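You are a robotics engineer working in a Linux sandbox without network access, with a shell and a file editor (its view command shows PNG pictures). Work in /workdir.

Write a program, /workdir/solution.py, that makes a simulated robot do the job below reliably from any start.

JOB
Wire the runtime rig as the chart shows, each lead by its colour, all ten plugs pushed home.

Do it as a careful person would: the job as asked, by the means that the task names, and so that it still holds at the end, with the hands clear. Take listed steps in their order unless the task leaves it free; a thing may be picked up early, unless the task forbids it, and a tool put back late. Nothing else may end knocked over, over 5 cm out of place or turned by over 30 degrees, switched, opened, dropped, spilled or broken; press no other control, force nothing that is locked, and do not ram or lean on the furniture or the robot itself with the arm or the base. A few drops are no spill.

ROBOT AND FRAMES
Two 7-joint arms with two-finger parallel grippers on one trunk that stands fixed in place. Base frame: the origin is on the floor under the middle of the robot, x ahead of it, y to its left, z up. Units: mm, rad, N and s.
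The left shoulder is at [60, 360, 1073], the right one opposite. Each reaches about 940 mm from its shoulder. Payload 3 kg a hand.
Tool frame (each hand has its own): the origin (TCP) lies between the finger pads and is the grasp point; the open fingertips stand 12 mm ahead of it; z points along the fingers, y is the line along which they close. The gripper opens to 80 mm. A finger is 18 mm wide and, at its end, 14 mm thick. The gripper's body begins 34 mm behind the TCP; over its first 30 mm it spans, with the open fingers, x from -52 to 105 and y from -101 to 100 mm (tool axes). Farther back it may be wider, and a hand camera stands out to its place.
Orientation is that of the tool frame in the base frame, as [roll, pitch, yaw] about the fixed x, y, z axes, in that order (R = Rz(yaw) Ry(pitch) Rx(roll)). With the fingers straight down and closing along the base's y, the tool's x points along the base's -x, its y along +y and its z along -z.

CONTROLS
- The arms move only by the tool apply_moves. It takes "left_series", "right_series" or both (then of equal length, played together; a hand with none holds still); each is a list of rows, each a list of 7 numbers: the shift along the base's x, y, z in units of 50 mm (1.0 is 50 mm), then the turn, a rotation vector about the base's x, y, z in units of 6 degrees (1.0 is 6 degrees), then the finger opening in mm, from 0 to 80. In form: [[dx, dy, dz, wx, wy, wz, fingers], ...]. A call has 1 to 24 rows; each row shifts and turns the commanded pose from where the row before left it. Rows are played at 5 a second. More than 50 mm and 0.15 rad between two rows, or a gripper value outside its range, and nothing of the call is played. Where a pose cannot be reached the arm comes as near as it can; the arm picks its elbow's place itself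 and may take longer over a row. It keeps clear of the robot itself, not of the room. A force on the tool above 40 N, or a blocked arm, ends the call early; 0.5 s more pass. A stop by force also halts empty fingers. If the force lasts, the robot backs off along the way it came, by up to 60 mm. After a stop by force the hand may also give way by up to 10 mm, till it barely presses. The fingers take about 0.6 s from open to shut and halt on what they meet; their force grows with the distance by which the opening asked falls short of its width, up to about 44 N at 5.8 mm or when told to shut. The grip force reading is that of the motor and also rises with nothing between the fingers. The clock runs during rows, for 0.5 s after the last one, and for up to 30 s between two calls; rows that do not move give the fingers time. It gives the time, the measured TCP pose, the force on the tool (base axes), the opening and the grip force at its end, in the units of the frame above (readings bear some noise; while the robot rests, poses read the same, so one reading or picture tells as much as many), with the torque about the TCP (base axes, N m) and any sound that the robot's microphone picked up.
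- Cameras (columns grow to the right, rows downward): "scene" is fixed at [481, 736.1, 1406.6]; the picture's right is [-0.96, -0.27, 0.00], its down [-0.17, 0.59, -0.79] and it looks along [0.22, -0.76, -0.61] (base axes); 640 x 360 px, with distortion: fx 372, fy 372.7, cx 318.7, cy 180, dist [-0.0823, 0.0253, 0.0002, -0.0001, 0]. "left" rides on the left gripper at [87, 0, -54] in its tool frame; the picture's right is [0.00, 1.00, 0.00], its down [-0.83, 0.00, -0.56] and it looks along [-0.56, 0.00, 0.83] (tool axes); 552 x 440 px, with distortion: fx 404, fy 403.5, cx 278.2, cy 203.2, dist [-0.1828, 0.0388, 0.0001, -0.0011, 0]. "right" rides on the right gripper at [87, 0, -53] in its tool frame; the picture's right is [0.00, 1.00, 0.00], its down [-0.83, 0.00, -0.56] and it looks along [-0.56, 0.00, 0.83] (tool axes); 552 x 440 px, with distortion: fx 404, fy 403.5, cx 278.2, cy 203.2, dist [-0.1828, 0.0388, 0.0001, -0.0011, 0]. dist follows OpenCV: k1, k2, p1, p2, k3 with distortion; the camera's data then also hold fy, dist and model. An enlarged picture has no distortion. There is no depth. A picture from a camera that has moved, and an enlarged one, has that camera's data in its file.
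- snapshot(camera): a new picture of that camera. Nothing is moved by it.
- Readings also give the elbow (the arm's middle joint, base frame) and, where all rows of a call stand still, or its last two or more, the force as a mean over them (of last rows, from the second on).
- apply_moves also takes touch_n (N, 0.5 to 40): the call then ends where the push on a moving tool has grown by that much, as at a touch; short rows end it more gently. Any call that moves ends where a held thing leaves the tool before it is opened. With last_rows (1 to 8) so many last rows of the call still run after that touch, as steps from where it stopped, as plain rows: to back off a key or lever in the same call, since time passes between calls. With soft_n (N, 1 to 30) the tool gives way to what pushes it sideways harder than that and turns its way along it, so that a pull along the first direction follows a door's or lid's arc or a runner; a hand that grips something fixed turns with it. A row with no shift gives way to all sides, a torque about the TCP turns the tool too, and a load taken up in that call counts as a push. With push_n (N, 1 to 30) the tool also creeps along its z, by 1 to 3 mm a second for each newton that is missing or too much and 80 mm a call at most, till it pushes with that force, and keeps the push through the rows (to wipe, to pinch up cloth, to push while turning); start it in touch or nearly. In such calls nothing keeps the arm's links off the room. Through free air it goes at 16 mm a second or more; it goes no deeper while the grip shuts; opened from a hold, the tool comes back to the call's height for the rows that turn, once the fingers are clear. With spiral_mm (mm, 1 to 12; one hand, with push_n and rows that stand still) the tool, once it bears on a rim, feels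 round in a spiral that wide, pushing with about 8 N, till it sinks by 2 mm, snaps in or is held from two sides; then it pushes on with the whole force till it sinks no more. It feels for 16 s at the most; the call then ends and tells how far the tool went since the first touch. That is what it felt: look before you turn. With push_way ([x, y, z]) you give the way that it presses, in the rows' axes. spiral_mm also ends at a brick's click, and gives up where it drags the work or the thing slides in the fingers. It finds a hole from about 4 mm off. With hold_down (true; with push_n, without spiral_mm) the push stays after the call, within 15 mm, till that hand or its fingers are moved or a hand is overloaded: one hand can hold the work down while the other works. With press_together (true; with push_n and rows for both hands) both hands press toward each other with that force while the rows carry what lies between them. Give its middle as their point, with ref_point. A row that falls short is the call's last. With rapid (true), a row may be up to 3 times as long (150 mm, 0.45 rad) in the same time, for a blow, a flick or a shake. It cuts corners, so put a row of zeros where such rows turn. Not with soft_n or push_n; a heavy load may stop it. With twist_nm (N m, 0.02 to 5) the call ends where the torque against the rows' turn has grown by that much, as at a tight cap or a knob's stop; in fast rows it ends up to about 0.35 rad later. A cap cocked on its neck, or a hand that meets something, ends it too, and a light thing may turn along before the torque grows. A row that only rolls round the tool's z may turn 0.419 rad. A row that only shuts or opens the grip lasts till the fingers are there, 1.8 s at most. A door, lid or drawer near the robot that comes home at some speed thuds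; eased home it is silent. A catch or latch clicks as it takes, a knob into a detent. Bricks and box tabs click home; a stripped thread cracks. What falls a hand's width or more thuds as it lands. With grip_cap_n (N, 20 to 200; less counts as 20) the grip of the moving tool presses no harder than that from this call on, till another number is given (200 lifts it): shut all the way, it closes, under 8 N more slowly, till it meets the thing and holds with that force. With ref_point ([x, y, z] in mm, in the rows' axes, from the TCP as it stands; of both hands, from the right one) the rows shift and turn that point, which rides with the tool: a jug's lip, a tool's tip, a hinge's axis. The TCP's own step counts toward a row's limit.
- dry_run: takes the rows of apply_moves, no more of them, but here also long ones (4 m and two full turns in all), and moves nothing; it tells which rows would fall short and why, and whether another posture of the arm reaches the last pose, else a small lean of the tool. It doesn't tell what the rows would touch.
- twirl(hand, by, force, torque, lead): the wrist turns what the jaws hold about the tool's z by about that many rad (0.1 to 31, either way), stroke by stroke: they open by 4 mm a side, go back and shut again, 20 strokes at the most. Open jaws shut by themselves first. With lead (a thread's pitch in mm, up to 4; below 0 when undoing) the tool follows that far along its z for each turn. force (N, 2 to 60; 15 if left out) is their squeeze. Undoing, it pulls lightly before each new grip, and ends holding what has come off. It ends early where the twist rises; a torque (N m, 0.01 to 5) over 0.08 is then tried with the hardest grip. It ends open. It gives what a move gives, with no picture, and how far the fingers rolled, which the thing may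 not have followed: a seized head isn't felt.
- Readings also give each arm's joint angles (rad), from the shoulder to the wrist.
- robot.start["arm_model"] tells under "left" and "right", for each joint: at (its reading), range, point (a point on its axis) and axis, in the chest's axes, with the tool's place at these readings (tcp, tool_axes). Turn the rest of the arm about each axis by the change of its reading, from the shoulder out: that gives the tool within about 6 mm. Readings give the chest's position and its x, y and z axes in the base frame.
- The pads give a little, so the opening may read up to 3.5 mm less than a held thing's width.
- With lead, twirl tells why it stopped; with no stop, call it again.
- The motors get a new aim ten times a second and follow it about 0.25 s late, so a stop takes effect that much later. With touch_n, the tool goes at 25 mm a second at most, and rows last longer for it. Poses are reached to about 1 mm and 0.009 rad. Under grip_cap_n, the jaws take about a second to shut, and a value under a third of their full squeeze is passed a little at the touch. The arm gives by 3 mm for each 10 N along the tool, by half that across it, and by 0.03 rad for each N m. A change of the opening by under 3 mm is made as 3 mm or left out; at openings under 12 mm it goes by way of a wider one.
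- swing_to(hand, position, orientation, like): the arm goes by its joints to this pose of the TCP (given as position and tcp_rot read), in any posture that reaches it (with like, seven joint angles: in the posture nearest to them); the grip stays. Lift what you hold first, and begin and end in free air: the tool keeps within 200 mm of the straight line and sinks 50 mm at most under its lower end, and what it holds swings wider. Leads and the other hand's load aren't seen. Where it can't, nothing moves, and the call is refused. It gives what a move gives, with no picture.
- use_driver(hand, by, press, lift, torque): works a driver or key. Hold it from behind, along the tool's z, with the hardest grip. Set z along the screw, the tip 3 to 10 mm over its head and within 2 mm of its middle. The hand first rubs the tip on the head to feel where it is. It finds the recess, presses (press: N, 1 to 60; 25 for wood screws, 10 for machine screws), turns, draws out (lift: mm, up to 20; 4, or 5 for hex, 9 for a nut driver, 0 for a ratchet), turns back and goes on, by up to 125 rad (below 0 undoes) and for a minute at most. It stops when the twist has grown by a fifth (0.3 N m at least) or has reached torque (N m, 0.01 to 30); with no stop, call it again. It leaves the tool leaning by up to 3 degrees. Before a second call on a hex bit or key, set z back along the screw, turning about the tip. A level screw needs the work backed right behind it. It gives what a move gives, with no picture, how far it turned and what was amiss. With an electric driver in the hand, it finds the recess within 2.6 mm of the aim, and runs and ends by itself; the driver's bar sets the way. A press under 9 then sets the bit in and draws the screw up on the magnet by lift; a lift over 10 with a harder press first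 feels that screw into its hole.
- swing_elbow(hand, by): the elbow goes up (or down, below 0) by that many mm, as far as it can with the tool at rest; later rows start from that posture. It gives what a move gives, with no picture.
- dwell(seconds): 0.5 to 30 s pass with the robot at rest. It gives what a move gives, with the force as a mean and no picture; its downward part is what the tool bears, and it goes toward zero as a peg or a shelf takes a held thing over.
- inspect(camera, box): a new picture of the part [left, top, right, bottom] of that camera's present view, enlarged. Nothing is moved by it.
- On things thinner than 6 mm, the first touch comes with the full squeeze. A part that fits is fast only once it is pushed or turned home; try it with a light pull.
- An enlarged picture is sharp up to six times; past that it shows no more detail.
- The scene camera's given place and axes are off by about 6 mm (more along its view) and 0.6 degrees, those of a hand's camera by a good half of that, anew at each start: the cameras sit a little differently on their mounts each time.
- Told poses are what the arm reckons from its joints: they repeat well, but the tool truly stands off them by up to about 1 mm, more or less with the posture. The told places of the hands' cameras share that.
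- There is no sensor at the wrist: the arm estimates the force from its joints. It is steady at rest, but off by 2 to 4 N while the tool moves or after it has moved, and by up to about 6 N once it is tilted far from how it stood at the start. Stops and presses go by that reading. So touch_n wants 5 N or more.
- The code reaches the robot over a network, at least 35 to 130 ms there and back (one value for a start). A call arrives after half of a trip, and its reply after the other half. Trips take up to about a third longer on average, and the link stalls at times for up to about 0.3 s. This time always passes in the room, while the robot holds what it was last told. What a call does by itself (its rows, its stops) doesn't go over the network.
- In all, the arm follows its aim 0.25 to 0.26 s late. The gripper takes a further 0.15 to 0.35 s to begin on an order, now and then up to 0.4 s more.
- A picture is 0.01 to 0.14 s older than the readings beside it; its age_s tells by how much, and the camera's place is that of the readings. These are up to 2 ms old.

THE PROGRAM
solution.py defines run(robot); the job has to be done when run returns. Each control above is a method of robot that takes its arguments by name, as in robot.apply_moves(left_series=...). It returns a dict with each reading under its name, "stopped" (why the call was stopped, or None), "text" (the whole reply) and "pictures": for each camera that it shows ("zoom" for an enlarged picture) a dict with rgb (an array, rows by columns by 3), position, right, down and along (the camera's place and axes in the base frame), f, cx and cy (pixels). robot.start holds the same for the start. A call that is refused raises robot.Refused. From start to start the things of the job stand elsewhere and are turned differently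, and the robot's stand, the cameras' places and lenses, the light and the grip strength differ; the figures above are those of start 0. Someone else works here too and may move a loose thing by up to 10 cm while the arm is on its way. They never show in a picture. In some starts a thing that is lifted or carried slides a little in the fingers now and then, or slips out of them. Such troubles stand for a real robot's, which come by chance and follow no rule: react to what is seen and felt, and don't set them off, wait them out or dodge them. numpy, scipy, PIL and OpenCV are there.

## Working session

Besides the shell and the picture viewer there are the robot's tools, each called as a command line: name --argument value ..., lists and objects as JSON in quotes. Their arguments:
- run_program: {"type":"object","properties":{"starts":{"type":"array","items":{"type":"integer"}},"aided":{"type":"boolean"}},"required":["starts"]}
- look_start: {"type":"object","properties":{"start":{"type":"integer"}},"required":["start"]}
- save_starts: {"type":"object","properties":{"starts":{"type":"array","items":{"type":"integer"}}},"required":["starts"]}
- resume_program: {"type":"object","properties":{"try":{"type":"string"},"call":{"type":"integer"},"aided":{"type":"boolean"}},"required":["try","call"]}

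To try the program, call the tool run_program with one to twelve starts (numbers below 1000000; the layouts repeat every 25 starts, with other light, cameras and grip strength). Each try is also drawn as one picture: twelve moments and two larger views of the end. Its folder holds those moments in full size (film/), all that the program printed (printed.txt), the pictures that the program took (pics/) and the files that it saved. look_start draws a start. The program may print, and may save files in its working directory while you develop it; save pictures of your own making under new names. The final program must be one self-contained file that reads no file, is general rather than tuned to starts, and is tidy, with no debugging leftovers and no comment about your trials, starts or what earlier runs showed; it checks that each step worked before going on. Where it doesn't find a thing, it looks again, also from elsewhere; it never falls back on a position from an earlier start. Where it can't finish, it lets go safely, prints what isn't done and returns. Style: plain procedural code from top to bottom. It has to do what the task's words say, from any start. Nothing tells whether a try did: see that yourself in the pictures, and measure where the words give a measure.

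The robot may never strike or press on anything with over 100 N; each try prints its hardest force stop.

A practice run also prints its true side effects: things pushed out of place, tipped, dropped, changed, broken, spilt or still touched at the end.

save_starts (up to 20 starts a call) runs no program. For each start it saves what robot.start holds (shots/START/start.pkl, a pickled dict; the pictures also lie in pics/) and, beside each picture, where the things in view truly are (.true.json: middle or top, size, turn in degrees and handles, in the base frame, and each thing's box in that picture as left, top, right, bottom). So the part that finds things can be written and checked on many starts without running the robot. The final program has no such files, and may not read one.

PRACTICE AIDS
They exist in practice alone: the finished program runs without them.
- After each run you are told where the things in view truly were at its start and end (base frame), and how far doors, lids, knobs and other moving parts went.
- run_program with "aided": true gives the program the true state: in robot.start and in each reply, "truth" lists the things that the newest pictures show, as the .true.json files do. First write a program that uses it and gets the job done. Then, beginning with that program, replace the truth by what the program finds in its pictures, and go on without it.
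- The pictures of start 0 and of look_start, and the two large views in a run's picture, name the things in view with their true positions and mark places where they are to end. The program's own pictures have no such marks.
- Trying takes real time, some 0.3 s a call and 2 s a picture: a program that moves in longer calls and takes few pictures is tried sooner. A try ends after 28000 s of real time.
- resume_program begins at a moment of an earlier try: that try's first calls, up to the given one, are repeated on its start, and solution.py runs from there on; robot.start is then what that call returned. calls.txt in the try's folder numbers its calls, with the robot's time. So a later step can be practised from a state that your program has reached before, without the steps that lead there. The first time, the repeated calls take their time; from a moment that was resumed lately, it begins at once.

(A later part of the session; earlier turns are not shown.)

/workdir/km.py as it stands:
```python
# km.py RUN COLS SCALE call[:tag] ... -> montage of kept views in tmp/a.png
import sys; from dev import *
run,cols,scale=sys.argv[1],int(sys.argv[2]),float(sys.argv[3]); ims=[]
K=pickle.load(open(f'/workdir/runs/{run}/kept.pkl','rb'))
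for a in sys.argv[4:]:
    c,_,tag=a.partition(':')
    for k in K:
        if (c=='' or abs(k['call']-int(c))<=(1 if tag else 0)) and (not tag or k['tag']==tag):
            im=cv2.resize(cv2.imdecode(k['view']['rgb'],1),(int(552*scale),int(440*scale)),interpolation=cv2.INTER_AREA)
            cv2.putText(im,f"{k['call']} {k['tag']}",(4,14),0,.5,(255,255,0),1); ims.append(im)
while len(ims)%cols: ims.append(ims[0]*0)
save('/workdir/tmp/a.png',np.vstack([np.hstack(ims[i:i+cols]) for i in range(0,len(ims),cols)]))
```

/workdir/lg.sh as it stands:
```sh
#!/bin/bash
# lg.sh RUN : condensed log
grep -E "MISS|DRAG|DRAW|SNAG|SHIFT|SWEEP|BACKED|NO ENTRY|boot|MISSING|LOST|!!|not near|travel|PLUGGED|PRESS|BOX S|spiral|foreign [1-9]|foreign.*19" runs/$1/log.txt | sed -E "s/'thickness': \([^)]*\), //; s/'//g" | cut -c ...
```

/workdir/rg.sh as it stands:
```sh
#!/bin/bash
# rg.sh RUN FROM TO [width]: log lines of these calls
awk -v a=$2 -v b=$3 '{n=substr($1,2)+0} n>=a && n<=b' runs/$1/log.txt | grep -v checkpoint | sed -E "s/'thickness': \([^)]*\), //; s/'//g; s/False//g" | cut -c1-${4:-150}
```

run_program --starts '[1,4,6,8,9,10,11,12,13,22,19,21]' --aided true

```text
start 1: the program ran to its end; ended at 1052 s after 517 calls; force stops 0; side effects: none; picture: runs/020_start1/film.png
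truly, at the start (base frame, mm): black lead middle [526.0, -21.0, 745.0]; black plug middle [616.0, 37.0, 746.0], turned -76.0 degrees; black plug middle [627.0, -30.0, 746.0], turned -74.0 degrees; red lead middle [526.0, 179.0, 743.0]; red plug middle [628.0, 197.0, 746.0], turned -98.0 degrees; red plug middle [619.0, 132.0, 746.0], turned -98.0 degrees; yellow lead middle [540.0, -101.0, 744.0]; yellow plug middle [638.0, -107.0, 746.0], turned -112.0 degrees; yellow plug middle [619.0, -168.0, 746.0], turned -113.0 degrees; green lead middle [527.0, -385.0, 743.0]; green plug middle [630.0, -386.0, 746.0], turned -110.0 degrees; green plug middle [608.0, -448.0, 746.0], turned -110.0 degrees; white lead middle [563.0, -214.0, 743.0]; white plug middle [665.0, -224.0, 746.0], turned -114.0 degrees; white plug middle [638.0, -284.0, 746.0], turned -114.0 degrees; runtime logger middle [774.0, -385.0, 795.0], turned -88.0 degrees
truly, at the end (base frame, mm): black lead middle [638.0, 55.0, 765.0]; black plug middle [715.0, 160.0, 782.0], turned -85.0 degrees; black plug middle [729.0, -34.0, 782.0], turned -90.0 degrees; red lead middle [629.0, 58.0, 760.0]; red plug middle [719.0, 105.0, 782.0], turned -86.0 degrees; red plug middle [727.0, 20.0, 782.0], turned -90.0 degrees; yellow lead middle [633.0, -76.0, 766.0]; yellow plug middle [599.0, -91.0, 751.0], turned 129.0 degrees; green lead middle [635.0, -288.0, 768.0]; green plug middle [727.0, -217.0, 782.0], turned -89.0 degrees; green plug middle [728.0, -355.0, 782.0], turned -90.0 degrees; white lead middle [649.0, -308.0, 772.0]; white plug middle [726.0, -271.0, 782.0], turned -90.0 degrees; white plug middle [727.0, -410.0, 782.0], turned -92.0 degrees; runtime logger middle [801.0, -383.0, 795.0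], turned -90.0 degrees; fume fan rotor middle [850.0, 434.0, 862.0], turned to 0.0 degrees (shut 0.0, open 360.0)
truly, parts that move: fume fan rotor turns from 0 (shut) to 360 (open) degrees: 0 at the start, 0 to 0 on the way, 0 at the end
Not done: the yellow lead is not plugged into LED OUT on the driver.

start 4: the program ran to its end; ended at 647 s after 429 calls; force stops 0; side effects: none; picture: runs/020_start4/film.png
truly, at the start (base frame, mm): black lead middle [613.0, 57.0, 743.0]; black plug middle [703.0, 109.0, 746.0], turned -78.0 degrees; black plug middle [716.0, 45.0, 746.0], turned -78.0 degrees; red lead middle [632.0, 227.0, 743.0]; red plug middle [733.0, 252.0, 746.0], turned -94.0 degrees; red plug middle [727.0, 186.0, 746.0], turned -94.0 degrees; yellow lead middle [588.0, -103.0, 743.0]; yellow plug middle [676.0, -54.0, 746.0], turned -80.0 degrees; yellow plug middle [688.0, -119.0, 746.0], turned -80.0 degrees; green lead middle [555.0, -311.0, 743.0]; green plug middle [657.0, -323.0, 746.0], turned -115.0 degrees; green plug middle [629.0, -383.0, 746.0], turned -115.0 degrees; white lead middle [644.0, -259.0, 743.0]; white plug middle [738.0, -217.0, 746.0], turned -84.0 degrees; white plug middle [744.0, -283.0, 746.0], turned -84.0 degrees; driver box middle [824.0, 21.0, 788.0], turned -89.0 degrees
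truly, at the end (base frame, mm): black lead middle [692.0, 116.0, 768.0]; black plug middle [778.0, 211.0, 782.0], turned -90.0 degrees; black plug middle [778.0, 22.0, 782.0], turned -90.0 degrees; red lead middle [682.0, 115.0, 764.0]; red plug middle [778.0, 155.0, 782.0], turned -90.0 degrees; red plug middle [779.0, 76.0, 782.0], turned -90.0 degrees; yellow lead middle [682.0, -72.0, 763.0]; yellow plug middle [776.0, -32.0, 781.0], turned -91.0 degrees; yellow plug middle [775.0, -113.0, 782.0], turned -90.0 degrees; green lead middle [683.0, -232.0, 765.0]; green plug middle [777.0, -167.0, 782.0], turned -90.0 degrees; green plug middle [773.0, -289.0, 782.0], turned -99.0 degrees; white lead middle [682.0, -260.0, 766.0]; white plug middle [776.0, -221.0, 782.0], turned -90.0 degrees; white plug middle [762.0, -343.0, 782.0], turned -101.0 degrees; runtime logger middle [841.0, -329.0, 795.0], turned -101.0 degrees

start 6: the program ran to its end; ended at 1013 s after 608 calls; force stops 0; side effects: none; picture: runs/020_start6/film.png
truly, at the start (base frame, mm): black lead middle [611.0, 108.0, 743.0]; black plug middle [714.0, 121.0, 746.0], turned -102.0 degrees; black plug middle [701.0, 56.0, 746.0], turned -102.0 degrees; red lead middle [572.0, 195.0, 744.0]; red plug middle [674.0, 175.0, 746.0], turned -120.0 degrees; red plug middle [640.0, 116.0, 747.0], turned -120.0 degrees; yellow lead middle [557.0, -43.0, 744.0]; yellow plug middle [647.0, 5.0, 746.0], turned -78.0 degrees; yellow plug middle [655.0, -53.0, 746.0], turned -78.0 degrees; green lead middle [578.0, -308.0, 743.0]; green plug middle [653.0, -238.0, 746.0], turned -65.0 degrees; green plug middle [680.0, -298.0, 746.0], turned -65.0 degrees; white lead middle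 [630.0, -53.0, 743.0]; white plug middle [723.0, -12.0, 746.0], turned -85.0 degrees; white plug middle [729.0, -78.0, 746.0], turned -84.0 degrees; runtime logger middle [846.0, -287.0, 795.0], turned -90.0 degrees
truly, at the end (base frame, mm): black lead middle [693.0, 163.0, 767.0]; black plug middle [777.0, 261.0, 782.0], turned -89.0 degrees; black plug middle [777.0, 67.0, 782.0], turned -90.0 degrees; red lead middle [682.0, 164.0, 763.0]; red plug middle [778.0, 205.0, 782.0], turned -90.0 degrees; red plug middle [778.0, 121.0, 782.0], turned -90.0 degrees; yellow lead middle [682.0, -25.0, 765.0]; yellow plug middle [775.0, 13.0, 783.0], turned -89.0 degrees; yellow plug middle [775.0, -62.0, 781.0], turned -91.0 degrees; green lead middle [686.0, -187.0, 779.0]; green plug middle [777.0, -116.0, 782.0], turned -91.0 degrees; green plug middle [778.0, -259.0, 782.0], turned -90.0 degrees; white lead middle [704.0, -209.0, 781.0]; white plug middle [776.0, -170.0, 782.0], turned -91.0 degrees; white plug middle [777.0, -315.0, 782.0], turned -91.0 degrees; runtime logger middle [851.0, -287.0, 795.0], turned -90.0 degrees

start 8: the program ran to its end; ended at 1167 s after 501 calls; force stops 0; side effects: rig logger was pushed out of place; picture: runs/020_start8/film.png
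truly, at the start (base frame, mm): black lead middle [471.0, 122.0, 743.0]; black plug middle [558.0, 178.0, 746.0], turned -76.0 degrees; black plug middle [574.0, 114.0, 746.0], turned -76.0 degrees; red lead middle [474.0, 304.0, 743.0]; red plug middle [578.0, 300.0, 746.0], turned -111.0 degrees; red plug middle [554.0, 238.0, 746.0], turned -111.0 degrees; yellow lead middle [514.0, 15.0, 743.0]; yellow plug middle [604.0, 61.0, 746.0], turned -82.0 degrees; yellow plug middle [613.0, -4.0, 746.0], turned -82.0 degrees; green lead middle [470.0, -251.0, 743.0]; green plug middle [543.0, -179.0, 746.0], turned -64.0 degrees; green plug middle [572.0, -239.0, 746.0], turned -64.0 degrees; white lead middle [408.0, 38.0, 741.0]; white plug middle [510.0, 27.0, 746.0], turned -116.0 degrees; white plug middle [482.0, -33.0, 746.0], turned -115.0 degrees; runtime logger middle [750.0, -232.0, 795.0], turned -90.0 degrees
truly, at the end (base frame, mm): black lead middle [592.0, 214.0, 767.0]; black plug middle [678.0, 310.0, 782.0], turned -89.0 degrees; black plug middle [678.0, 121.0, 782.0], turned -90.0 degrees; red lead middle [583.0, 213.0, 763.0]; red plug middle [678.0, 254.0, 782.0], turned -90.0 degrees; red plug middle [679.0, 174.0, 782.0], turned -90.0 degrees; yellow lead middle [564.0, 72.0, 762.0]; yellow plug middle [675.0, 66.0, 782.0], turned -89.0 degrees; yellow plug middle [625.0, 19.0, 781.0], turned -108.0 degrees; green lead middle [452.0, -229.0, 744.0]; white lead middle [472.0, -79.0, 811.0]; white plug middle [595.0, -85.0, 782.0], turned -107.0 degrees; white plug middle [499.0, -164.0, 799.0], turned -136.0 degrees; runtime logger middle [572.0, -197.0, 805.0], turned -136.0 degrees; bench supply middle [776.0, 283.0, 795.0], turned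 -90.0 degrees; alcohol bottle cap middle [725.0, 665.0, 894.0], turned -80.0 degrees
Not done: the green lead is not plugged into LUX on the sphere.
Not done: the green lead is not plugged into CH 1 on the logger.
Not sure: a plug on the logger did not look fully home.
Not sure: a plug on the sphere did not look fully home.

start 9: the program ran to its end; ended at 555 s after 380 calls; force stops 0; side effects: none; picture: runs/020_start9/film.png
truly, at the start (base frame, mm): black lead middle [586.0, 114.0, 743.0]; black plug middle [658.0, 188.0, 746.0], turned -63.0 degrees; black plug middle [688.0, 130.0, 746.0], turned -63.0 degrees; red lead middle [609.0, 317.0, 743.0]; red plug middle [713.0, 312.0, 746.0], turned -111.0 degrees; red plug middle [689.0, 251.0, 746.0], turned -111.0 degrees; yellow lead middle [609.0, 1.0, 743.0]; yellow plug middle [698.0, 48.0, 746.0], turned -82.0 degrees; yellow plug middle [708.0, -17.0, 746.0], turned -82.0 degrees; green lead middle [515.0, -190.0, 742.0]; green plug middle [614.0, -164.0, 746.0], turned -94.0 degrees; green plug middle [610.0, -229.0, 746.0], turned -94.0 degrees; white lead middle [623.0, -123.0, 743.0]; white plug middle [724.0, -109.0, 746.0], turned -100.0 degrees; white plug middle [713.0, -174.0, 746.0], turned -100.0 degrees; bench supply middle [860.0, 302.0, 795.0], turned -74.0 degrees
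truly, at the end (base frame, mm): black lead middle [681.0, 200.0, 766.0]; black plug middle [759.0, 302.0, 782.0], turned -75.0 degrees; black plug middle [778.0, 120.0, 782.0], turned -90.0 degrees; red lead middle [680.0, 200.0, 765.0]; red plug middle [774.0, 248.0, 782.0], turned -74.0 degrees; red plug middle [778.0, 174.0, 782.0], turned -90.0 degrees; yellow lead middle [682.0, 29.0, 764.0]; yellow plug middle [776.0, 66.0, 782.0], turned -90.0 degrees; green lead middle [684.0, -134.0, 768.0]; green plug middle [777.0, -66.0, 782.0], turned -90.0 degrees; green plug middle [776.0, -204.0, 782.0], turned -91.0 degrees; white lead middle [685.0, -188.0, 765.0]; white plug middle [777.0, -121.0, 782.0], turned -90.0 degrees; white plug middle [776.0, -260.0, 782.0], turned -90.0 degrees; runtime logger middle [850.0, -232.0, 795.0], turned -90.0 degrees; bench supply middle [860.0, 302.0, 795.0], turned -74.0 degrees

start 10: the program ran to its end; ended at 921 s after 564 calls; force stops 0; side effects: none; picture: runs/020_start10/film.png
truly, at the start (base frame, mm): black lead middle [485.0, 182.0, 743.0]; black plug middle [589.0, 185.0, 746.0], turned -107.0 degrees; black plug middle [569.0, 122.0, 746.0], turned -107.0 degrees; red lead middle [489.0, 307.0, 743.0]; red plug middle [593.0, 301.0, 746.0], turned -112.0 degrees; red plug middle [568.0, 239.0, 746.0], turned -112.0 degrees; yellow lead middle [521.0, -8.0, 743.0]; yellow plug middle [613.0, 32.0, 746.0], turned -85.0 degrees; yellow plug middle [618.0, -33.0, 746.0], turned -85.0 degrees; green lead middle [518.0, -179.0, 743.0]; green plug middle [620.0, -192.0, 746.0], turned -116.0 degrees; green plug middle [591.0, -251.0, 746.0], turned -116.0 degrees; white lead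 middle [446.0, -102.0, 743.0]; white plug middle [540.0, -61.0, 746.0], turned -85.0 degrees; white plug middle [546.0, -126.0, 746.0], turned -87.0 degrees; driver box middle [723.0, 118.0, 788.0], turned -89.0 degrees
truly, at the end (base frame, mm): black lead middle [595.0, 211.0, 774.0]; black plug middle [679.0, 313.0, 782.0], turned -91.0 degrees; black plug middle [679.0, 119.0, 782.0], turned -90.0 degrees; red lead middle [582.0, 215.0, 767.0]; red plug middle [679.0, 257.0, 782.0], turned -91.0 degrees; red plug middle [679.0, 173.0, 782.0], turned -90.0 degrees; yellow lead middle [582.0, 28.0, 764.0]; yellow plug middle [676.0, 65.0, 782.0], turned -90.0 degrees; yellow plug middle [674.0, -13.0, 782.0], turned -90.0 degrees; green lead middle [586.0, -140.0, 764.0]; green plug middle [676.0, -67.0, 782.0], turned -90.0 degrees; green plug middle [677.0, -204.0, 781.0], turned -90.0 degrees; white lead middle [586.0, -186.0, 763.0]; white plug middle [676.0, -121.0, 782.0], turned -90.0 degrees; white plug middle [678.0, -260.0, 782.0], turned -91.0 degrees; runtime logger middle [751.0, -232.0, 795.0], turned -90.0 degrees

start 11: the program ran to its end; ended at 715 s after 446 calls; force stops 0; side effects: none; picture: runs/020_start11/film.png
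truly, at the start (base frame, mm): black lead middle [636.0, 125.0, 743.0]; black plug middle [735.0, 162.0, 746.0], turned -84.0 degrees; black plug middle [734.0, 99.0, 746.0], turned -87.0 degrees; red lead middle [559.0, 343.0, 743.0]; red plug middle [660.0, 320.0, 746.0], turned -121.0 degrees; red plug middle [626.0, 263.0, 746.0], turned -121.0 degrees; yellow lead middle [603.0, 49.0, 743.0]; yellow plug middle [700.0, 45.0, 746.0], turned -111.0 degrees; yellow plug middle [687.0, -9.0, 746.0], turned -109.0 degrees; green lead middle [534.0, -152.0, 743.0]; green plug middle [625.0, -104.0, 746.0], turned -81.0 degrees; green plug middle [636.0, -169.0, 746.0], turned -81.0 degrees; white lead middle [634.0, -100.0, 743.0]; white plug middle [732.0, -69.0, 746.0], turned -91.0 degrees; white plug middle [730.0, -135.0, 746.0], turned -91.0 degrees; runtime logger middle [816.0, -233.0, 795.0], turned -89.0 degrees
truly, at the end (base frame, mm): black lead middle [684.0, 210.0, 768.0]; black plug middle [760.0, 307.0, 782.0], turned -90.0 degrees; black plug middle [778.0, 118.0, 782.0], turned -90.0 degrees; red lead middle [673.0, 204.0, 764.0]; red plug middle [759.0, 251.0, 782.0], turned -90.0 degrees; red plug middle [778.0, 172.0, 782.0], turned -90.0 degrees; yellow lead middle [683.0, 26.0, 763.0]; yellow plug middle [776.0, 63.0, 781.0], turned -90.0 degrees; yellow plug middle [776.0, -13.0, 782.0], turned -90.0 degrees; green lead middle [690.0, -153.0, 766.0]; green plug middle [777.0, -66.0, 782.0], turned -91.0 degrees; green plug middle [777.0, -205.0, 782.0], turned -90.0 degrees; white lead middle [692.0, -181.0, 771.0]; white plug middle [777.0, -120.0, 782.0], turned -91.0 degrees; white plug middle [778.0, -260.0, 782.0], turned -91.0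 degrees; runtime logger middle [851.0, -233.0, 795.0], turned -90.0 degrees

start 12: the program ran to its end; ended at 610 s after 364 calls; force stops 0; side effects: none; picture: runs/020_start12/film.png
truly, at the start (base frame, mm): black lead middle [557.0, -6.0, 746.0]; black plug middle [618.0, 73.0, 746.0], turned -54.0 degrees; black plug middle [654.0, 34.0, 747.0], turned -56.0 degrees; red lead middle [562.0, 182.0, 743.0]; red plug middle [635.0, 256.0, 746.0], turned -63.0 degrees; red plug middle [665.0, 197.0, 746.0], turned -63.0 degrees; yellow lead middle [555.0, -26.0, 743.0]; yellow plug middle [658.0, -32.0, 746.0], turned -109.0 degrees; yellow plug middle [629.0, -91.0, 746.0], turned -112.0 degrees; green lead middle [524.0, -275.0, 743.0]; green plug middle [624.0, -298.0, 746.0], turned -122.0 degrees; green plug middle [588.0, -354.0, 746.0], turned -122.0 degrees; white lead middle [521.0, -165.0, 743.0]; white plug middle [621.0, -141.0, 746.0], turned -95.0 degrees; white plug middle [615.0, -207.0, 746.0], turned -95.0 degrees; runtime logger middle [800.0, -332.0, 795.0], turned -90.0 degrees
truly, at the end (base frame, mm): black lead middle [642.0, 117.0, 768.0]; black plug middle [721.0, 218.0, 782.0], turned -90.0 degrees; black plug middle [728.0, 18.0, 782.0], turned -90.0 degrees; red lead middle [628.0, 115.0, 763.0]; red plug middle [720.0, 163.0, 782.0], turned -91.0 degrees; red plug middle [728.0, 72.0, 782.0], turned -90.0 degrees; yellow lead middle [632.0, -73.0, 764.0]; yellow plug middle [726.0, -36.0, 782.0], turned -90.0 degrees; yellow plug middle [724.0, -113.0, 782.0], turned -91.0 degrees; green lead middle [633.0, -238.0, 769.0]; green plug middle [726.0, -167.0, 782.0], turned -89.0 degrees;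 green plug middle [726.0, -304.0, 782.0], turned -90.0 degrees; white lead middle [649.0, -258.0, 773.0]; white plug middle [726.0, -221.0, 782.0], turned -90.0 degrees; white plug middle [727.0, -360.0, 782.0], turned -91.0 degrees; runtime logger middle [800.0, -332.0, 795.0], turned -90.0 degrees

start 13: the program ran to its end; ended at 967 s after 495 calls; force stops 0; side effects: none; picture: runs/020_start13/film.png
truly, at the start (base frame, mm): black lead middle [573.0, 101.0, 743.0]; black plug middle [672.0, 133.0, 746.0], turned -91.0 degrees; black plug middle [671.0, 67.0, 746.0], turned -91.0 degrees; red lead middle [504.0, 188.0, 743.0]; red plug middle [589.0, 248.0, 746.0], turned -74.0 degrees; red plug middle [608.0, 184.0, 746.0], turned -74.0 degrees; yellow lead middle [558.0, 6.0, 744.0]; yellow plug middle [657.0, 28.0, 746.0], turned -100.0 degrees; yellow plug middle [645.0, -37.0, 746.0], turned -100.0 degrees; green lead middle [547.0, -272.0, 743.0]; green plug middle [635.0, -219.0, 746.0], turned -78.0 degrees; green plug middle [649.0, -283.0, 746.0], turned -78.0 degrees; white lead middle [452.0, -19.0, 741.0]; white plug middle [554.0, -24.0, 746.0], turned -112.0 degrees; white plug middle [530.0, -86.0, 746.0], turned -112.0 degrees; runtime logger middle [800.0, -282.0, 795.0], turned -90.0 degrees
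truly, at the end (base frame, mm): black lead middle [643.0, 163.0, 767.0]; black plug middle [727.0, 261.0, 782.0], turned -90.0 degrees; black plug middle [729.0, 68.0, 782.0], turned -91.0 degrees; red lead middle [632.0, 163.0, 763.0]; red plug middle [727.0, 205.0, 782.0], turned -90.0 degrees; red plug middle [728.0, 122.0, 782.0], turned -90.0 degrees; yellow lead middle [633.0, -31.0, 767.0]; yellow plug middle [725.0, 13.0, 782.0], turned -90.0 degrees; yellow plug middle [725.0, -63.0, 782.0], turned -90.0 degrees; green lead middle [637.0, -206.0, 757.0]; green plug middle [727.0, -117.0, 782.0], turned -89.0 degrees; green plug middle [718.0, -301.0, 746.0], turned -121.0 degrees; white lead middle [635.0, -234.0, 768.0]; white plug middle [726.0, -171.0, 782.0], turned -90.0 degrees; white plug middle [728.0, -311.0, 782.0], turned -90.0 degrees; runtime logger middle [801.0, -282.0, 795.0], turned -90.0 degrees
Not done: the green lead is not plugged into CH 1 on the logger.

start 22: the program ran to its end; ended at 624 s after 404 calls; force stops 0; side effects: none; picture: runs/020_start22/film.png
truly, at the start (base frame, mm): black lead middle [612.0, 84.0, 743.0]; black plug middle [716.0, 88.0, 746.0], turned -107.0 degrees; black plug middle [697.0, 24.0, 746.0], turned -107.0 degrees; red lead middle [615.0, 214.0, 743.0]; red plug middle [719.0, 222.0, 746.0], turned -104.0 degrees; red plug middle [703.0, 158.0, 746.0], turned -104.0 degrees; yellow lead middle [643.0, -97.0, 743.0]; yellow plug middle [734.0, -56.0, 746.0], turned -82.0 degrees; yellow plug middle [743.0, -122.0, 746.0], turned -82.0 degrees; green lead middle [567.0, -323.0, 743.0]; green plug middle [668.0, -305.0, 746.0], turned -99.0 degrees; green plug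 middle [658.0, -370.0, 746.0], turned -99.0 degrees; white lead middle [563.0, -207.0, 743.0]; white plug middle [639.0, -137.0, 746.0], turned -66.0 degrees; white plug middle [665.0, -198.0, 746.0], turned -66.0 degrees; runtime logger middle [845.0, -335.0, 795.0], turned -86.0 degrees
truly, at the end (base frame, mm): black lead middle [692.0, 112.0, 767.0]; black plug middle [773.0, 213.0, 782.0], turned -86.0 degrees; black plug middle [779.0, 18.0, 782.0], turned -90.0 degrees; red lead middle [682.0, 113.0, 763.0]; red plug middle [777.0, 158.0, 782.0], turned -87.0 degrees; red plug middle [778.0, 72.0, 782.0], turned -90.0 degrees; yellow lead middle [682.0, -69.0, 764.0]; yellow plug middle [774.0, -36.0, 782.0], turned -90.0 degrees; green lead middle [685.0, -242.0, 767.0]; green plug middle [776.0, -306.0, 782.0], turned -89.0 degrees; white lead middle [698.0, -262.0, 771.0]; white plug middle [778.0, -221.0, 782.0], turned -90.0 degrees; white plug middle [777.0, -362.0, 782.0], turned -90.0 degrees; runtime logger middle [850.0, -333.0, 795.0], turned -89.0 degrees; fume fan middle [900.0, 480.0, 845.0], turned 180.0 degrees

start 19: the program ran to its end; ended at 667 s after 425 calls; force stops 0; side effects: none; picture: runs/020_start19/film.png
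truly, at the start (base frame, mm): black lead middle [538.0, 132.0, 744.0]; black plug middle [637.0, 166.0, 746.0], turned -94.0 degrees; black plug middle [633.0, 101.0, 746.0], turned -94.0 degrees; red lead middle [434.0, 123.0, 743.0]; red plug middle [522.0, 180.0, 746.0], turned -76.0 degrees; red plug middle [538.0, 116.0, 746.0], turned -76.0 degrees; yellow lead middle [508.0, 40.0, 743.0]; yellow plug middle [609.0, 28.0, 746.0], turned -116.0 degrees; yellow plug middle [580.0, -31.0, 746.0], turned -116.0 degrees; green lead middle [413.0, -255.0, 742.0]; green plug middle [516.0, -247.0, 746.0], turned -105.0 degrees; green plug middle [499.0, -311.0, 746.0], turned -104.0 degrees; white lead middle [467.0, -81.0, 743.0]; white plug middle [569.0, -93.0, 746.0], turned -116.0 degrees; white plug middle [540.0, -153.0, 746.0], turned -116.0 degrees; runtime logger middle [715.0, -281.0, 795.0], turned -91.0 degrees
truly, at the end (base frame, mm): black lead middle [593.0, 161.0, 770.0]; black plug middle [678.0, 261.0, 782.0], turned -89.0 degrees; black plug middle [678.0, 68.0, 782.0], turned -90.0 degrees; red lead middle [581.0, 163.0, 764.0]; red plug middle [677.0, 205.0, 782.0], turned -90.0 degrees; red plug middle [677.0, 122.0, 782.0], turned -90.0 degrees; yellow lead middle [582.0, -23.0, 763.0]; yellow plug middle [675.0, 14.0, 782.0], turned -90.0 degrees; yellow plug middle [675.0, -62.0, 781.0], turned -91.0 degrees; green lead middle [585.0, -185.0, 767.0]; green plug middle [677.0, -116.0, 782.0], turned -91.0 degrees; green plug middle [677.0, -254.0, 782.0], turned -90.0 degrees; white lead middle [586.0, -240.0, 766.0]; white plug middle [677.0, -170.0, 782.0], turned -90.0 degrees; white plug middle [678.0, -310.0, 782.0], turned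 -90.0 degrees; runtime logger middle [751.0, -282.0, 795.0], turned -90.0 degrees

start 21: the program ran to its end; ended at 669 s after 448 calls; force stops 0; side effects: none; picture: runs/020_start21/film.png
truly, at the start (base frame, mm): black lead middle [527.0, 207.0, 743.0]; black plug middle [631.0, 208.0, 746.0], turned -108.0 degrees; black plug middle [610.0, 145.0, 746.0], turned -108.0 degrees; red lead middle [556.0, 349.0, 743.0]; red plug middle [660.0, 355.0, 746.0], turned -105.0 degrees; red plug middle [643.0, 292.0, 746.0], turned -105.0 degrees; yellow lead middle [528.0, -19.0, 743.0]; yellow plug middle [609.0, 41.0, 746.0], turned -73.0 degrees; yellow plug middle [629.0, -23.0, 746.0], turned -73.0 degrees; green lead middle [528.0, -289.0, 743.0]; green plug middle [590.0, -208.0, 746.0], turned -56.0 degrees; green plug middle [627.0, -263.0, 746.0], turned -56.0 degrees; white lead middle [590.0, -97.0, 743.0]; white plug middle [687.0, -63.0, 746.0], turned -89.0 degrees; white plug middle [688.0, -129.0, 746.0], turned -89.0 degrees; runtime logger middle [768.0, -233.0, 795.0], turned -90.0 degrees
truly, at the end (base frame, mm): black lead middle [643.0, 213.0, 767.0]; black plug middle [727.0, 310.0, 782.0], turned -89.0 degrees; black plug middle [729.0, 118.0, 782.0], turned -90.0 degrees; red lead middle [632.0, 213.0, 763.0]; red plug middle [727.0, 255.0, 782.0], turned -90.0 degrees; red plug middle [729.0, 171.0, 782.0], turned -90.0 degrees; yellow lead middle [632.0, 25.0, 763.0]; yellow plug middle [724.0, 63.0, 782.0], turned -90.0 degrees; green lead middle [639.0, -149.0, 766.0]; green plug middle [727.0, -66.0, 782.0], turned -91.0 degrees; green plug middle [728.0, -205.0, 782.0], turned -90.0 degrees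; white lead middle [638.0, -177.0, 764.0]; white plug middle [727.0, -120.0, 782.0], turned -91.0 degrees; white plug middle [727.0, -261.0, 782.0], turned -91.0 degrees; runtime logger middle [801.0, -233.0, 795.0], turned -90.0 degrees; alcohol bottle cap middle [775.0, 665.0, 894.0], turned -80.0 degrees
```

```bash
cd /workdir; ./lg.sh 020_start8 170
```

```text
[31] BACKED driver [692.4 120.1  0.1] [([691., 120.,  0.])]
[69] PLUGGED red (driver, IN +) 126.9
[104] PLUGGED red (supply, OUT +) 167.3
[138] PLUGGED black (driver, IN -) 210.2
[172] PLUGGED black (supply, OUT -) 250.4
[204] PLUGGED yellow (sphere, LED) 301.7
[236] PLUGGED yellow (driver, LED OUT) 343.7
[274] PLUGGED white (logger, CH 2) 404.9
[281] SWEEP [((12.565424553906363), 40), ((13.314594290723912), 44), ((48.043569403638834), 36)]
[300] MISS
[331] PLUGGED white (sphere, TEMP) 497.3
[338] SWEEP [((8.659001729521743), 28), ((9.601832783552702), 32), ((10.800018163619075), 36)]
[349] foreign 66.75 [np.int32(3)]
[353] MISS
[360] SWEEP [((4.288304479524234), -12), ((5.062627273766786), -16), ((6.307775242986896), -20)]
[371] foreign 97.25 [np.int32(3), np.int32(3)]
[375] MISS
[380] SWEEP [((4.5044753897677285), -12), ((5.1826939155693506), -16), ((6.363605552673785), -20)]
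[388] DRAW 15.0
[392] foreign 97.25 [np.int32(9)]
[394] DRAW 20
[397] MISS
[398] travel failed right [ 491. -174.6 950. ] [ 494.9 -176.3 943.5] None
[399] travel failed right [540.2 -84.6 950. ] [540. -86.4 945.8] None
[401] BOX SEARCH logger [([ 530.3, -153.8, -46. ])]
[401] travel: no route right [ 411. -174.6 950. ]
[403] BOX SEARCH sphere []
[403] BOX SEARCH logger [([ 530.3, -153.8, -46. ])]
[406] BOX SEARCH sphere []
[409] BOX SEARCH logger [([ 530.3, -153.8, -46. ])]
[415] BOX SEARCH logger [([ 530.3, -153.8, -46. ])]
[419] MISSING [(logger, CH 2)]
[423] MISSING [(sphere, LED), (sphere, TEMP)]
[433] BOX SEARCH sphere []
[433] BOX SEARCH logger [([ 530.3, -153.8, -46. ])]
[435] BOX SEARCH sphere []
[435] BOX SEARCH logger [([ 530.3, -153.8, -46. ])]
[437] BOX SEARCH logger [([ 530.3, -153.8, -46. ])]
[437] travel: no route right [ 411. -174.6 950. ]
[439] BOX SEARCH sphere []
[439] BOX SEARCH logger [([ 530.3, -153.8, -46. ])]
[442] BOX SEARCH sphere []
[445] BOX SEARCH logger [([ 530.3, -153.8, -46. ])]
[451] BOX SEARCH logger [([ 530.3, -153.8, -46. ])]
[455] MISSING [(logger, CH 2)]
[459] MISSING [(sphere, LED), (sphere, TEMP)]
[469] BOX SEARCH sphere []
[469] BOX SEARCH logger [([ 530.3, -153.8, -46. ])]
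[471] BOX SEARCH sphere []
[471] BOX SEARCH logger [([ 530.3, -153.8, -46. ])]
[473] BOX SEARCH logger [([ 530.3, -153.8, -46. ])]
[473] travel: no route right [ 411. -174.6 950. ]
[475] BOX SEARCH sphere []
[475] BOX SEARCH logger [([ 530.3, -153.8, -46. ])]
[478] BOX SEARCH sphere []
[481] BOX SEARCH logger [([ 530.3, -153.8, -46. ])]
[487] BOX SEARCH logger [([ 530.3, -153.8, -46. ])]
[491] MISSING [(logger, CH 2)]
[495] MISSING [(sphere, LED), (sphere, TEMP)]
```

View /workdir/runs/020_start8/film.png

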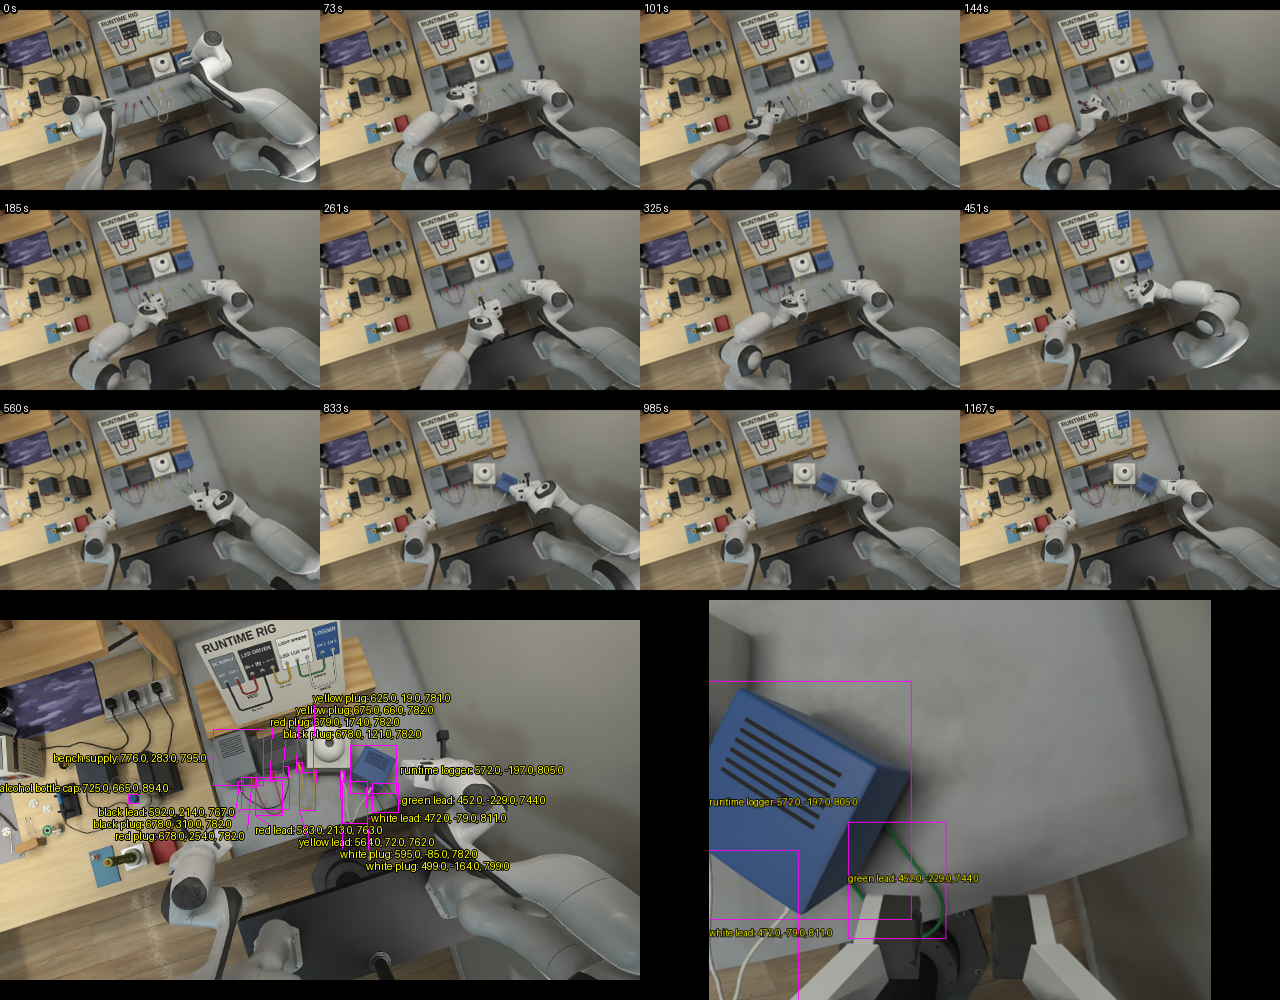

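```bash
cd /workdir && ./rg.sh 020_start8 236 242 200;  ./rg.sh 020_start8 274 308 200 | grep -v push; ./rg.sh 020_start8 331 400 200 | grep -v push; python3 km.py 020_start8 4 0.6 238:lanes 240:seek 276:seek 333:lanes 338:close 343:swept 348:lifted 357:seek 360:close 370:lifted 380:close 391:lifted
```

```text
[236] left [1.3, 3.2, 4.1]
[236] PLUGGED yellow (driver, LED OUT) 343.7
[241] seek white -192 [[482.6, -30.6, -42.7, 67.0]] true [[551, 19, 746, -42, -1], [486, -36, 746, -43, 0]]
[274] left [0.6, 0.8, 1.9]
[274] PLUGGED white (logger, CH 2) 404.9
[277] seek white 24 [[552.3, -1.9, 87.1, 78.9]] true [[551, 0, 748, 91, -9], [678, -259, 782, -1, 1]]
[277] plan white (sphere, TEMP) 0.0 [[552.3, -1.9, 87.1, 78.9]] {tilt: 0.77, back: 23.0, skew: -0.17, opening: 26.84, cost: 5.07, roll: 0.0, hand: right}
[281] close [[550.3, -2.1, 85.3, 82.1]] true [[551, 0, 748, 91, -9], [678, -259, 782, -1, 1]]
[281] replan {tilt: 0.77, back: 20.0, skew: -0.17, opening: 26.84, cost: 6.02, roll: 0.0, hand: right}
[281] SWEEP [((12.565424553906363), 40), ((13.314594290723912), 44), ((48.043569403638834), 36)]
[287] down [-0.8 0.2 2.1] [1.3, 0.6, 6.9] 
[289] shut 9.8 [-1.7, -0.5, 7.5] 1.9
[292] foreign 0.0 []
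[295] foreign 0.0 []
[296] shoulder [ 14.9 -0.4 -12.3] [ 14.6 -0.4 -14.7] true [([ 15. ,  1. , -11. ,  5.7, -9. ])]
[296] socket (sphere, TEMP) [ 692.5 -121.2 782. ] [692.6 -66.8 -0.2] [([690., -67.,  0.])] force [-0.8, -0.3, 1.1]
[300] MISS
[302] seek white -2 [[620.8, -124.1, 27.6, 68.9]] true [[621, -122, 746, 29, 0], [678, -259, 782, -1, 1]]
[302] plan white (sphere, TEMP) 0.0 [[620.8, -124.1, 27.6, 68.9]] {tilt: 0.66, back: 23.0, skew: 0.0, opening: 23.5, cost: 1.02, roll: 0.0, hand: right}
[305] close [[619.8, -123.1, 28.4, 75.3]] true [[621, -122, 746, 29, 0], [678, -259, 782, -1, 1]]
[305] replan {tilt: 0.66, back: 23.0, skew: 0.0, opening: 23.5, cost: 0.85, roll: 0.0, hand: right}
[308] down [ 0.2 -0.1 0.5] [-0.3, -0.1, 2.4] 
[331] left [-0.7, -1.0, 0.7]
[331] PLUGGED white (sphere, TEMP) 497.3
[335] seek green -211 [[542.1, -181.5, 26.4, 77.9], [569.5, -240.3, 25.3, 75.7]] true [[544, -181, 746, 27, 0], [572, -239, 746, 26, 0]]
[335] plan green (logger, CH 1) 0.0 [[569.5, -240.3, 25.3, 75.7]] {tilt: 0.66, back: 20.0, skew: -0.35, opening: 30.76, cost: 4.58, roll: 0.0, hand: right}
[335] plan green (sphere, LUX) 1.7 [[542.1, -181.5, 26.4, 77.9]] {tilt: 0.56, back: 20.0, skew: 0.0, opening: 23.5, cost: 2.88, roll: 0.0, hand: right}
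[338] close [[543.1, -180.7, 26.4, 82.4], [577.4, -236.5, -152.2, 53.2]] true [[544, -181, 746, 27, 0], [572, -239, 746, 26, 0]]
[338] replan {tilt: 0.56, back: 23.0, skew: 0.0, opening: 17.5, cost: 2.61, roll: 0.0, hand: right}
[338] SWEEP [((8.659001729521743), 28), ((9.601832783552702), 32), ((10.800018163619075), 36)]
[344] down [0.5 0.7 2.4] [0.4, -0.3, 8.4] 
[346] shut 11.4 [0.0, -1.6, 7.3] 2.3
[349] foreign 66.75 [np.int32(3)]
[353] MISS
[355] seek green -240 [[540.1, -174.9, 31.8, 73.3], [569.8, -239.1, 25.6, 74.4], [556.5, -245.5, 26.3, 59.8]] true [[542, -175, 746, 32, 0], [572, -239, 746, 26, 0]]
[355] plan green (logger, CH 1) 0.0 [[569.8, -239.1, 25.6, 74.4]] {tilt: 0.66, back: 20.0, skew: -0.35, opening: 30.76, cost: 4.66, roll: 0.0, hand: right}
[355] plan green (sphere, LUX) 1.9 [[540.1, -174.9, 31.8, 73.3]] {tilt: 0.56, back: 20.0, skew: 0.0, opening: 17.5, cost: 9.44, roll: 0.0, hand: right}
[358] close [[570.8, -239.4, 25.5, 78.2]] true [[542, -175, 746, 32, 0], [572, -239, 746, 26, 0]]
[358] replan {tilt: 0.56, back: 20.0, skew: -0.17, opening: 26.84, cost: 3.75, roll: 0.0, hand: right}
[360] SWEEP [((4.288304479524234), -12), ((5.062627273766786), -16), ((6.307775242986896), -20)]
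[366] down [-0.6 0.5 -0. ] [0.7, -0.2, 2.1] 
[368] shut 10.0 [0.0, -0.3, 3.5] 0.6
[371] foreign 97.25 [np.int32(3), np.int32(3)]
[375] MISS
[377] seek green -175 [[539.0, -174.6, 25.5, 76.8], [570.3, -238.6, 20.8, 70.8]] true [[542, -174, 746, 26, 0], [573, -238, 746, 21, 0]]
[377] plan green (logger, CH 1) 0.0 [[570.3, -238.6, 20.8, 70.8]] {tilt: 0.77, back: 23.0, skew: -0.35, opening: 30.76, cost: 7.81, roll: 0.0, hand: right}
[377] plan green (sphere, LUX) 2.1 [[539.0, -174.6, 25.5, 76.8]] {tilt: 0.77, back: 26.0, skew: -0.35, opening: 30.76, cost: 8.26, roll: 0.0, hand: right}
[380] close [[571.3, -238.1, 20.9, 76.0]] true [[542, -174, 746, 26, 0], [573, -238, 746, 21, 0]]
[380] replan {tilt: 0.77, back: 23.0, skew: -0.35, opening: 30.76, cost: 7.94, roll: 0.0, hand: right}
[380] SWEEP [((4.5044753897677285), -12), ((5.1826939155693506), -16), ((6.363605552673785), -20)]
[386] down [-0.4 0.3 0. ] [-0.2, -2.3, 1.6] 
[388] shut 10.2 [0.1, -2.6, 1.7] 0.3
[388] DRAW 15.0
[392] foreign 97.25 [np.int32(9)]
[394] DRAW 20
[397] MISS
[398] travel failed right [ 491. -174.6 950. ] [ 494.9 -176.3 943.5] None
[399] travel failed right [540.2 -84.6 950. ] [540. -86.4 945.8] None
```

View /workdir/tmp/a.png

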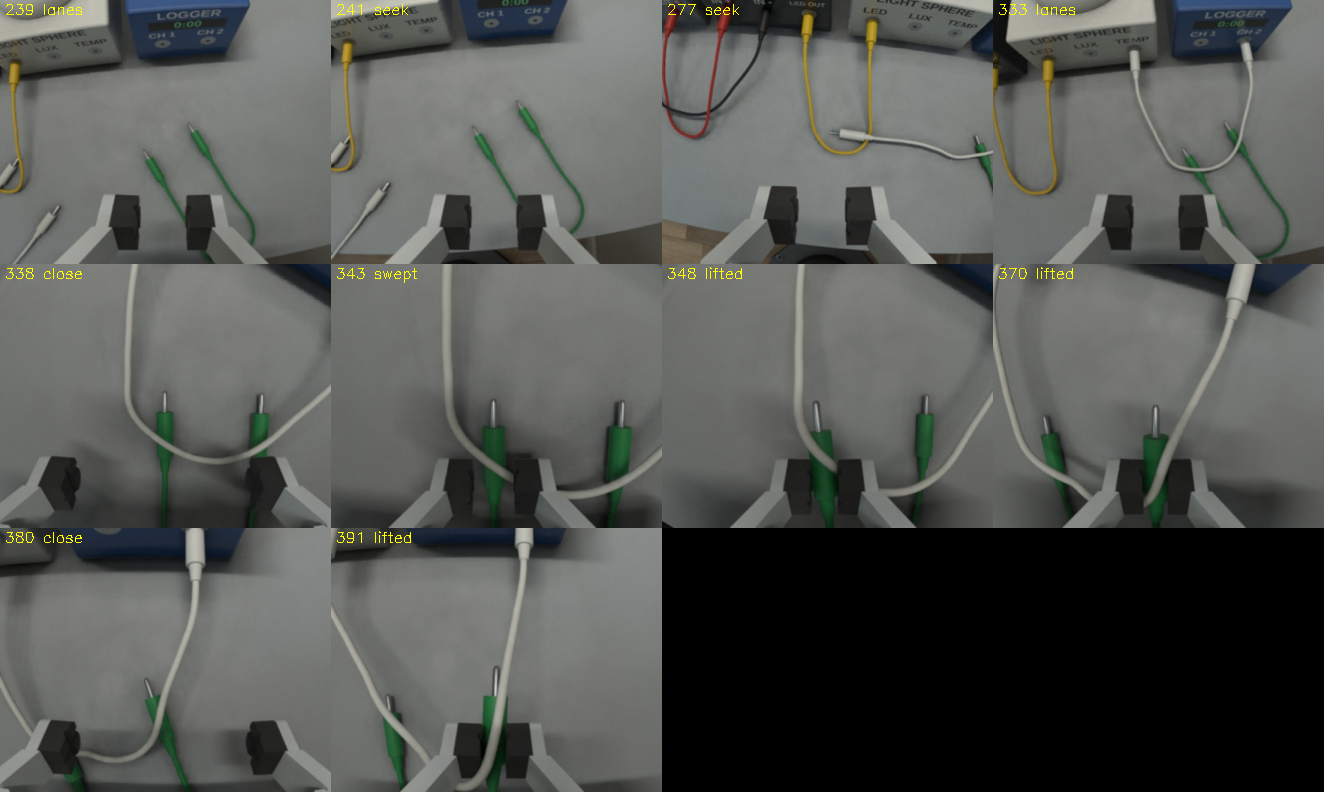

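```bash
cd /workdir && for s in 1 13 4; do echo == $s; ./lg.sh 020_start$s 175 | sed 's/np.int32//g; s/SWEEP \[((\([0-9]*\)[^,]*, \([-0-9]*\).*/SWEEP \1 \2/'; done
```

```text
== 1
[44] BACKED logger [ 740.7 -383.3  0.2] [([ 741., -383.,  0.])]
[61] BACKED driver [740.6 -33.4  0.1] [([741., -34.,  0.])]
[95] PLUGGED red (driver, IN +) 175.2
[129] PLUGGED red (supply, OUT +) 217.3
[166] PLUGGED black (driver, IN -) 274.5
[201] PLUGGED black (supply, OUT -) 324.0
[233] PLUGGED yellow (sphere, LED) 384.5
[235] DRAG yellow [[700.2, -100.2, -78.0, 86.5]] {tilt: 0.77, back: 15.0, skew: 0.0, rise: 6.0, opening: 0.0, pull: [-65.0, -0.0], cost: 9.14, hand: right}
[246] MISS
[251] MISS
[253] SHIFT yellow [[629.5, -98.8, -110.2, 74.9]] {tilt: 0.38, back: 4.0, skew: 0.35, opening: 25.82, cost: 8.86, hand: right, aim: [662.0, -80.0, 756.0]}
[258] SWEEP 8 -28
[268] MISS
[270] DRAG yellow [[666.4, -96.0, -85.3, 88.2]] {tilt: 0.77, back: 15.0, skew: 0.0, rise: 0.0, opening: 0.0, pull: [-65.0, -0.0], cost: 7.33, hand: right}
[281] MISS
[336] PLUGGED white (logger, CH 2) 640.1
[366] PLUGGED white (sphere, TEMP) 683.4
[373] SWEEP 6 12
[381] DRAW 23.0
[405] PLUGGED green (sphere, LUX) 742.7
[439] PLUGGED green (logger, CH 1) 789.9
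== 13
[16] SHIFT black [[669.9, 133.9, -1.5, 77.0]] {tilt: 0.77, back: 15.0, skew: 0.0, opening: 24.5, cost: 1.53, hand: left, aim: [630.0, 117.0, 756.0]}
[34] SHIFT black [[635.2, 119.2, -3.7, 77.6]] {tilt: 0.77, back: 15.0, skew: 0.0, opening: 24.5, cost: 0.96, hand: left, aim: [630.0, 133.0, 756.0]}
[85] PLUGGED red (driver, IN +) 167.9
[117] PLUGGED red (supply, OUT +) 208.4
[152] PLUGGED black (driver, IN -) 255.5
[186] PLUGGED black (supply, OUT -) 298.3
[218] PLUGGED yellow (sphere, LED) 349.9
[248] PLUGGED yellow (driver, LED OUT) 393.8
[251] SHIFT green [[647.6, -282.1, 12.5, 88.6]] {tilt: 0.38, back: 15.0, skew: 0.0, opening: 23.5, cost: 0.47, hand: right, aim: [649.0, -269.0, 756.0]}
[305] PLUGGED white (logger, CH 2) 492.1
[335] PLUGGED white (sphere, TEMP) 536.0
[342] SWEEP 4 -12
[373] PLUGGED green (sphere, LUX) 587.8
[375] DRAG green [[693.8, -290.2, -27.6, 80.3]] {tilt: 0.0, back: 137.0, skew: 0.0, opening: 23.5, cost: 6.96, pull: [-36.0, 27.0], hand: right}
[386] MISS
[391] SWEEP 7 24
[401] MISS
== 4
[44] BACKED driver [790.5 22.3 -0.2] [([791., 22.,  0.])]
[46] SHIFT black [[699.8, 109.4, 11.5, 82.1]] {tilt: 0.77, back: 15.0, skew: 0.0, opening: 24.5, cost: 1.42, hand: left, aim: [681.0, 102.0, 756.0]}
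[97] PLUGGED red (driver, IN +) 164.2
[129] PLUGGED red (supply, OUT +) 202.1
[163] PLUGGED black (driver, IN -) 246.8
[196] PLUGGED black (supply, OUT -) 287.8
[229] PLUGGED yellow (sphere, LED) 340.0
[262] PLUGGED yellow (driver, LED OUT) 383.2
[296] PLUGGED white (sphere, TEMP) 432.1
[327] PLUGGED white (logger, CH 2) 474.8
[334] SWEEP 9 -12
[342] DRAW 26.0
[346] foreign 79.5 [(4)]
[348] DRAW 20
[351] MISS
[356] SWEEP 6 -12
[364] DRAW 23.0
[387] PLUGGED green (sphere, LUX) 568.1
[419] PLUGGED green (logger, CH 1) 612.3
```

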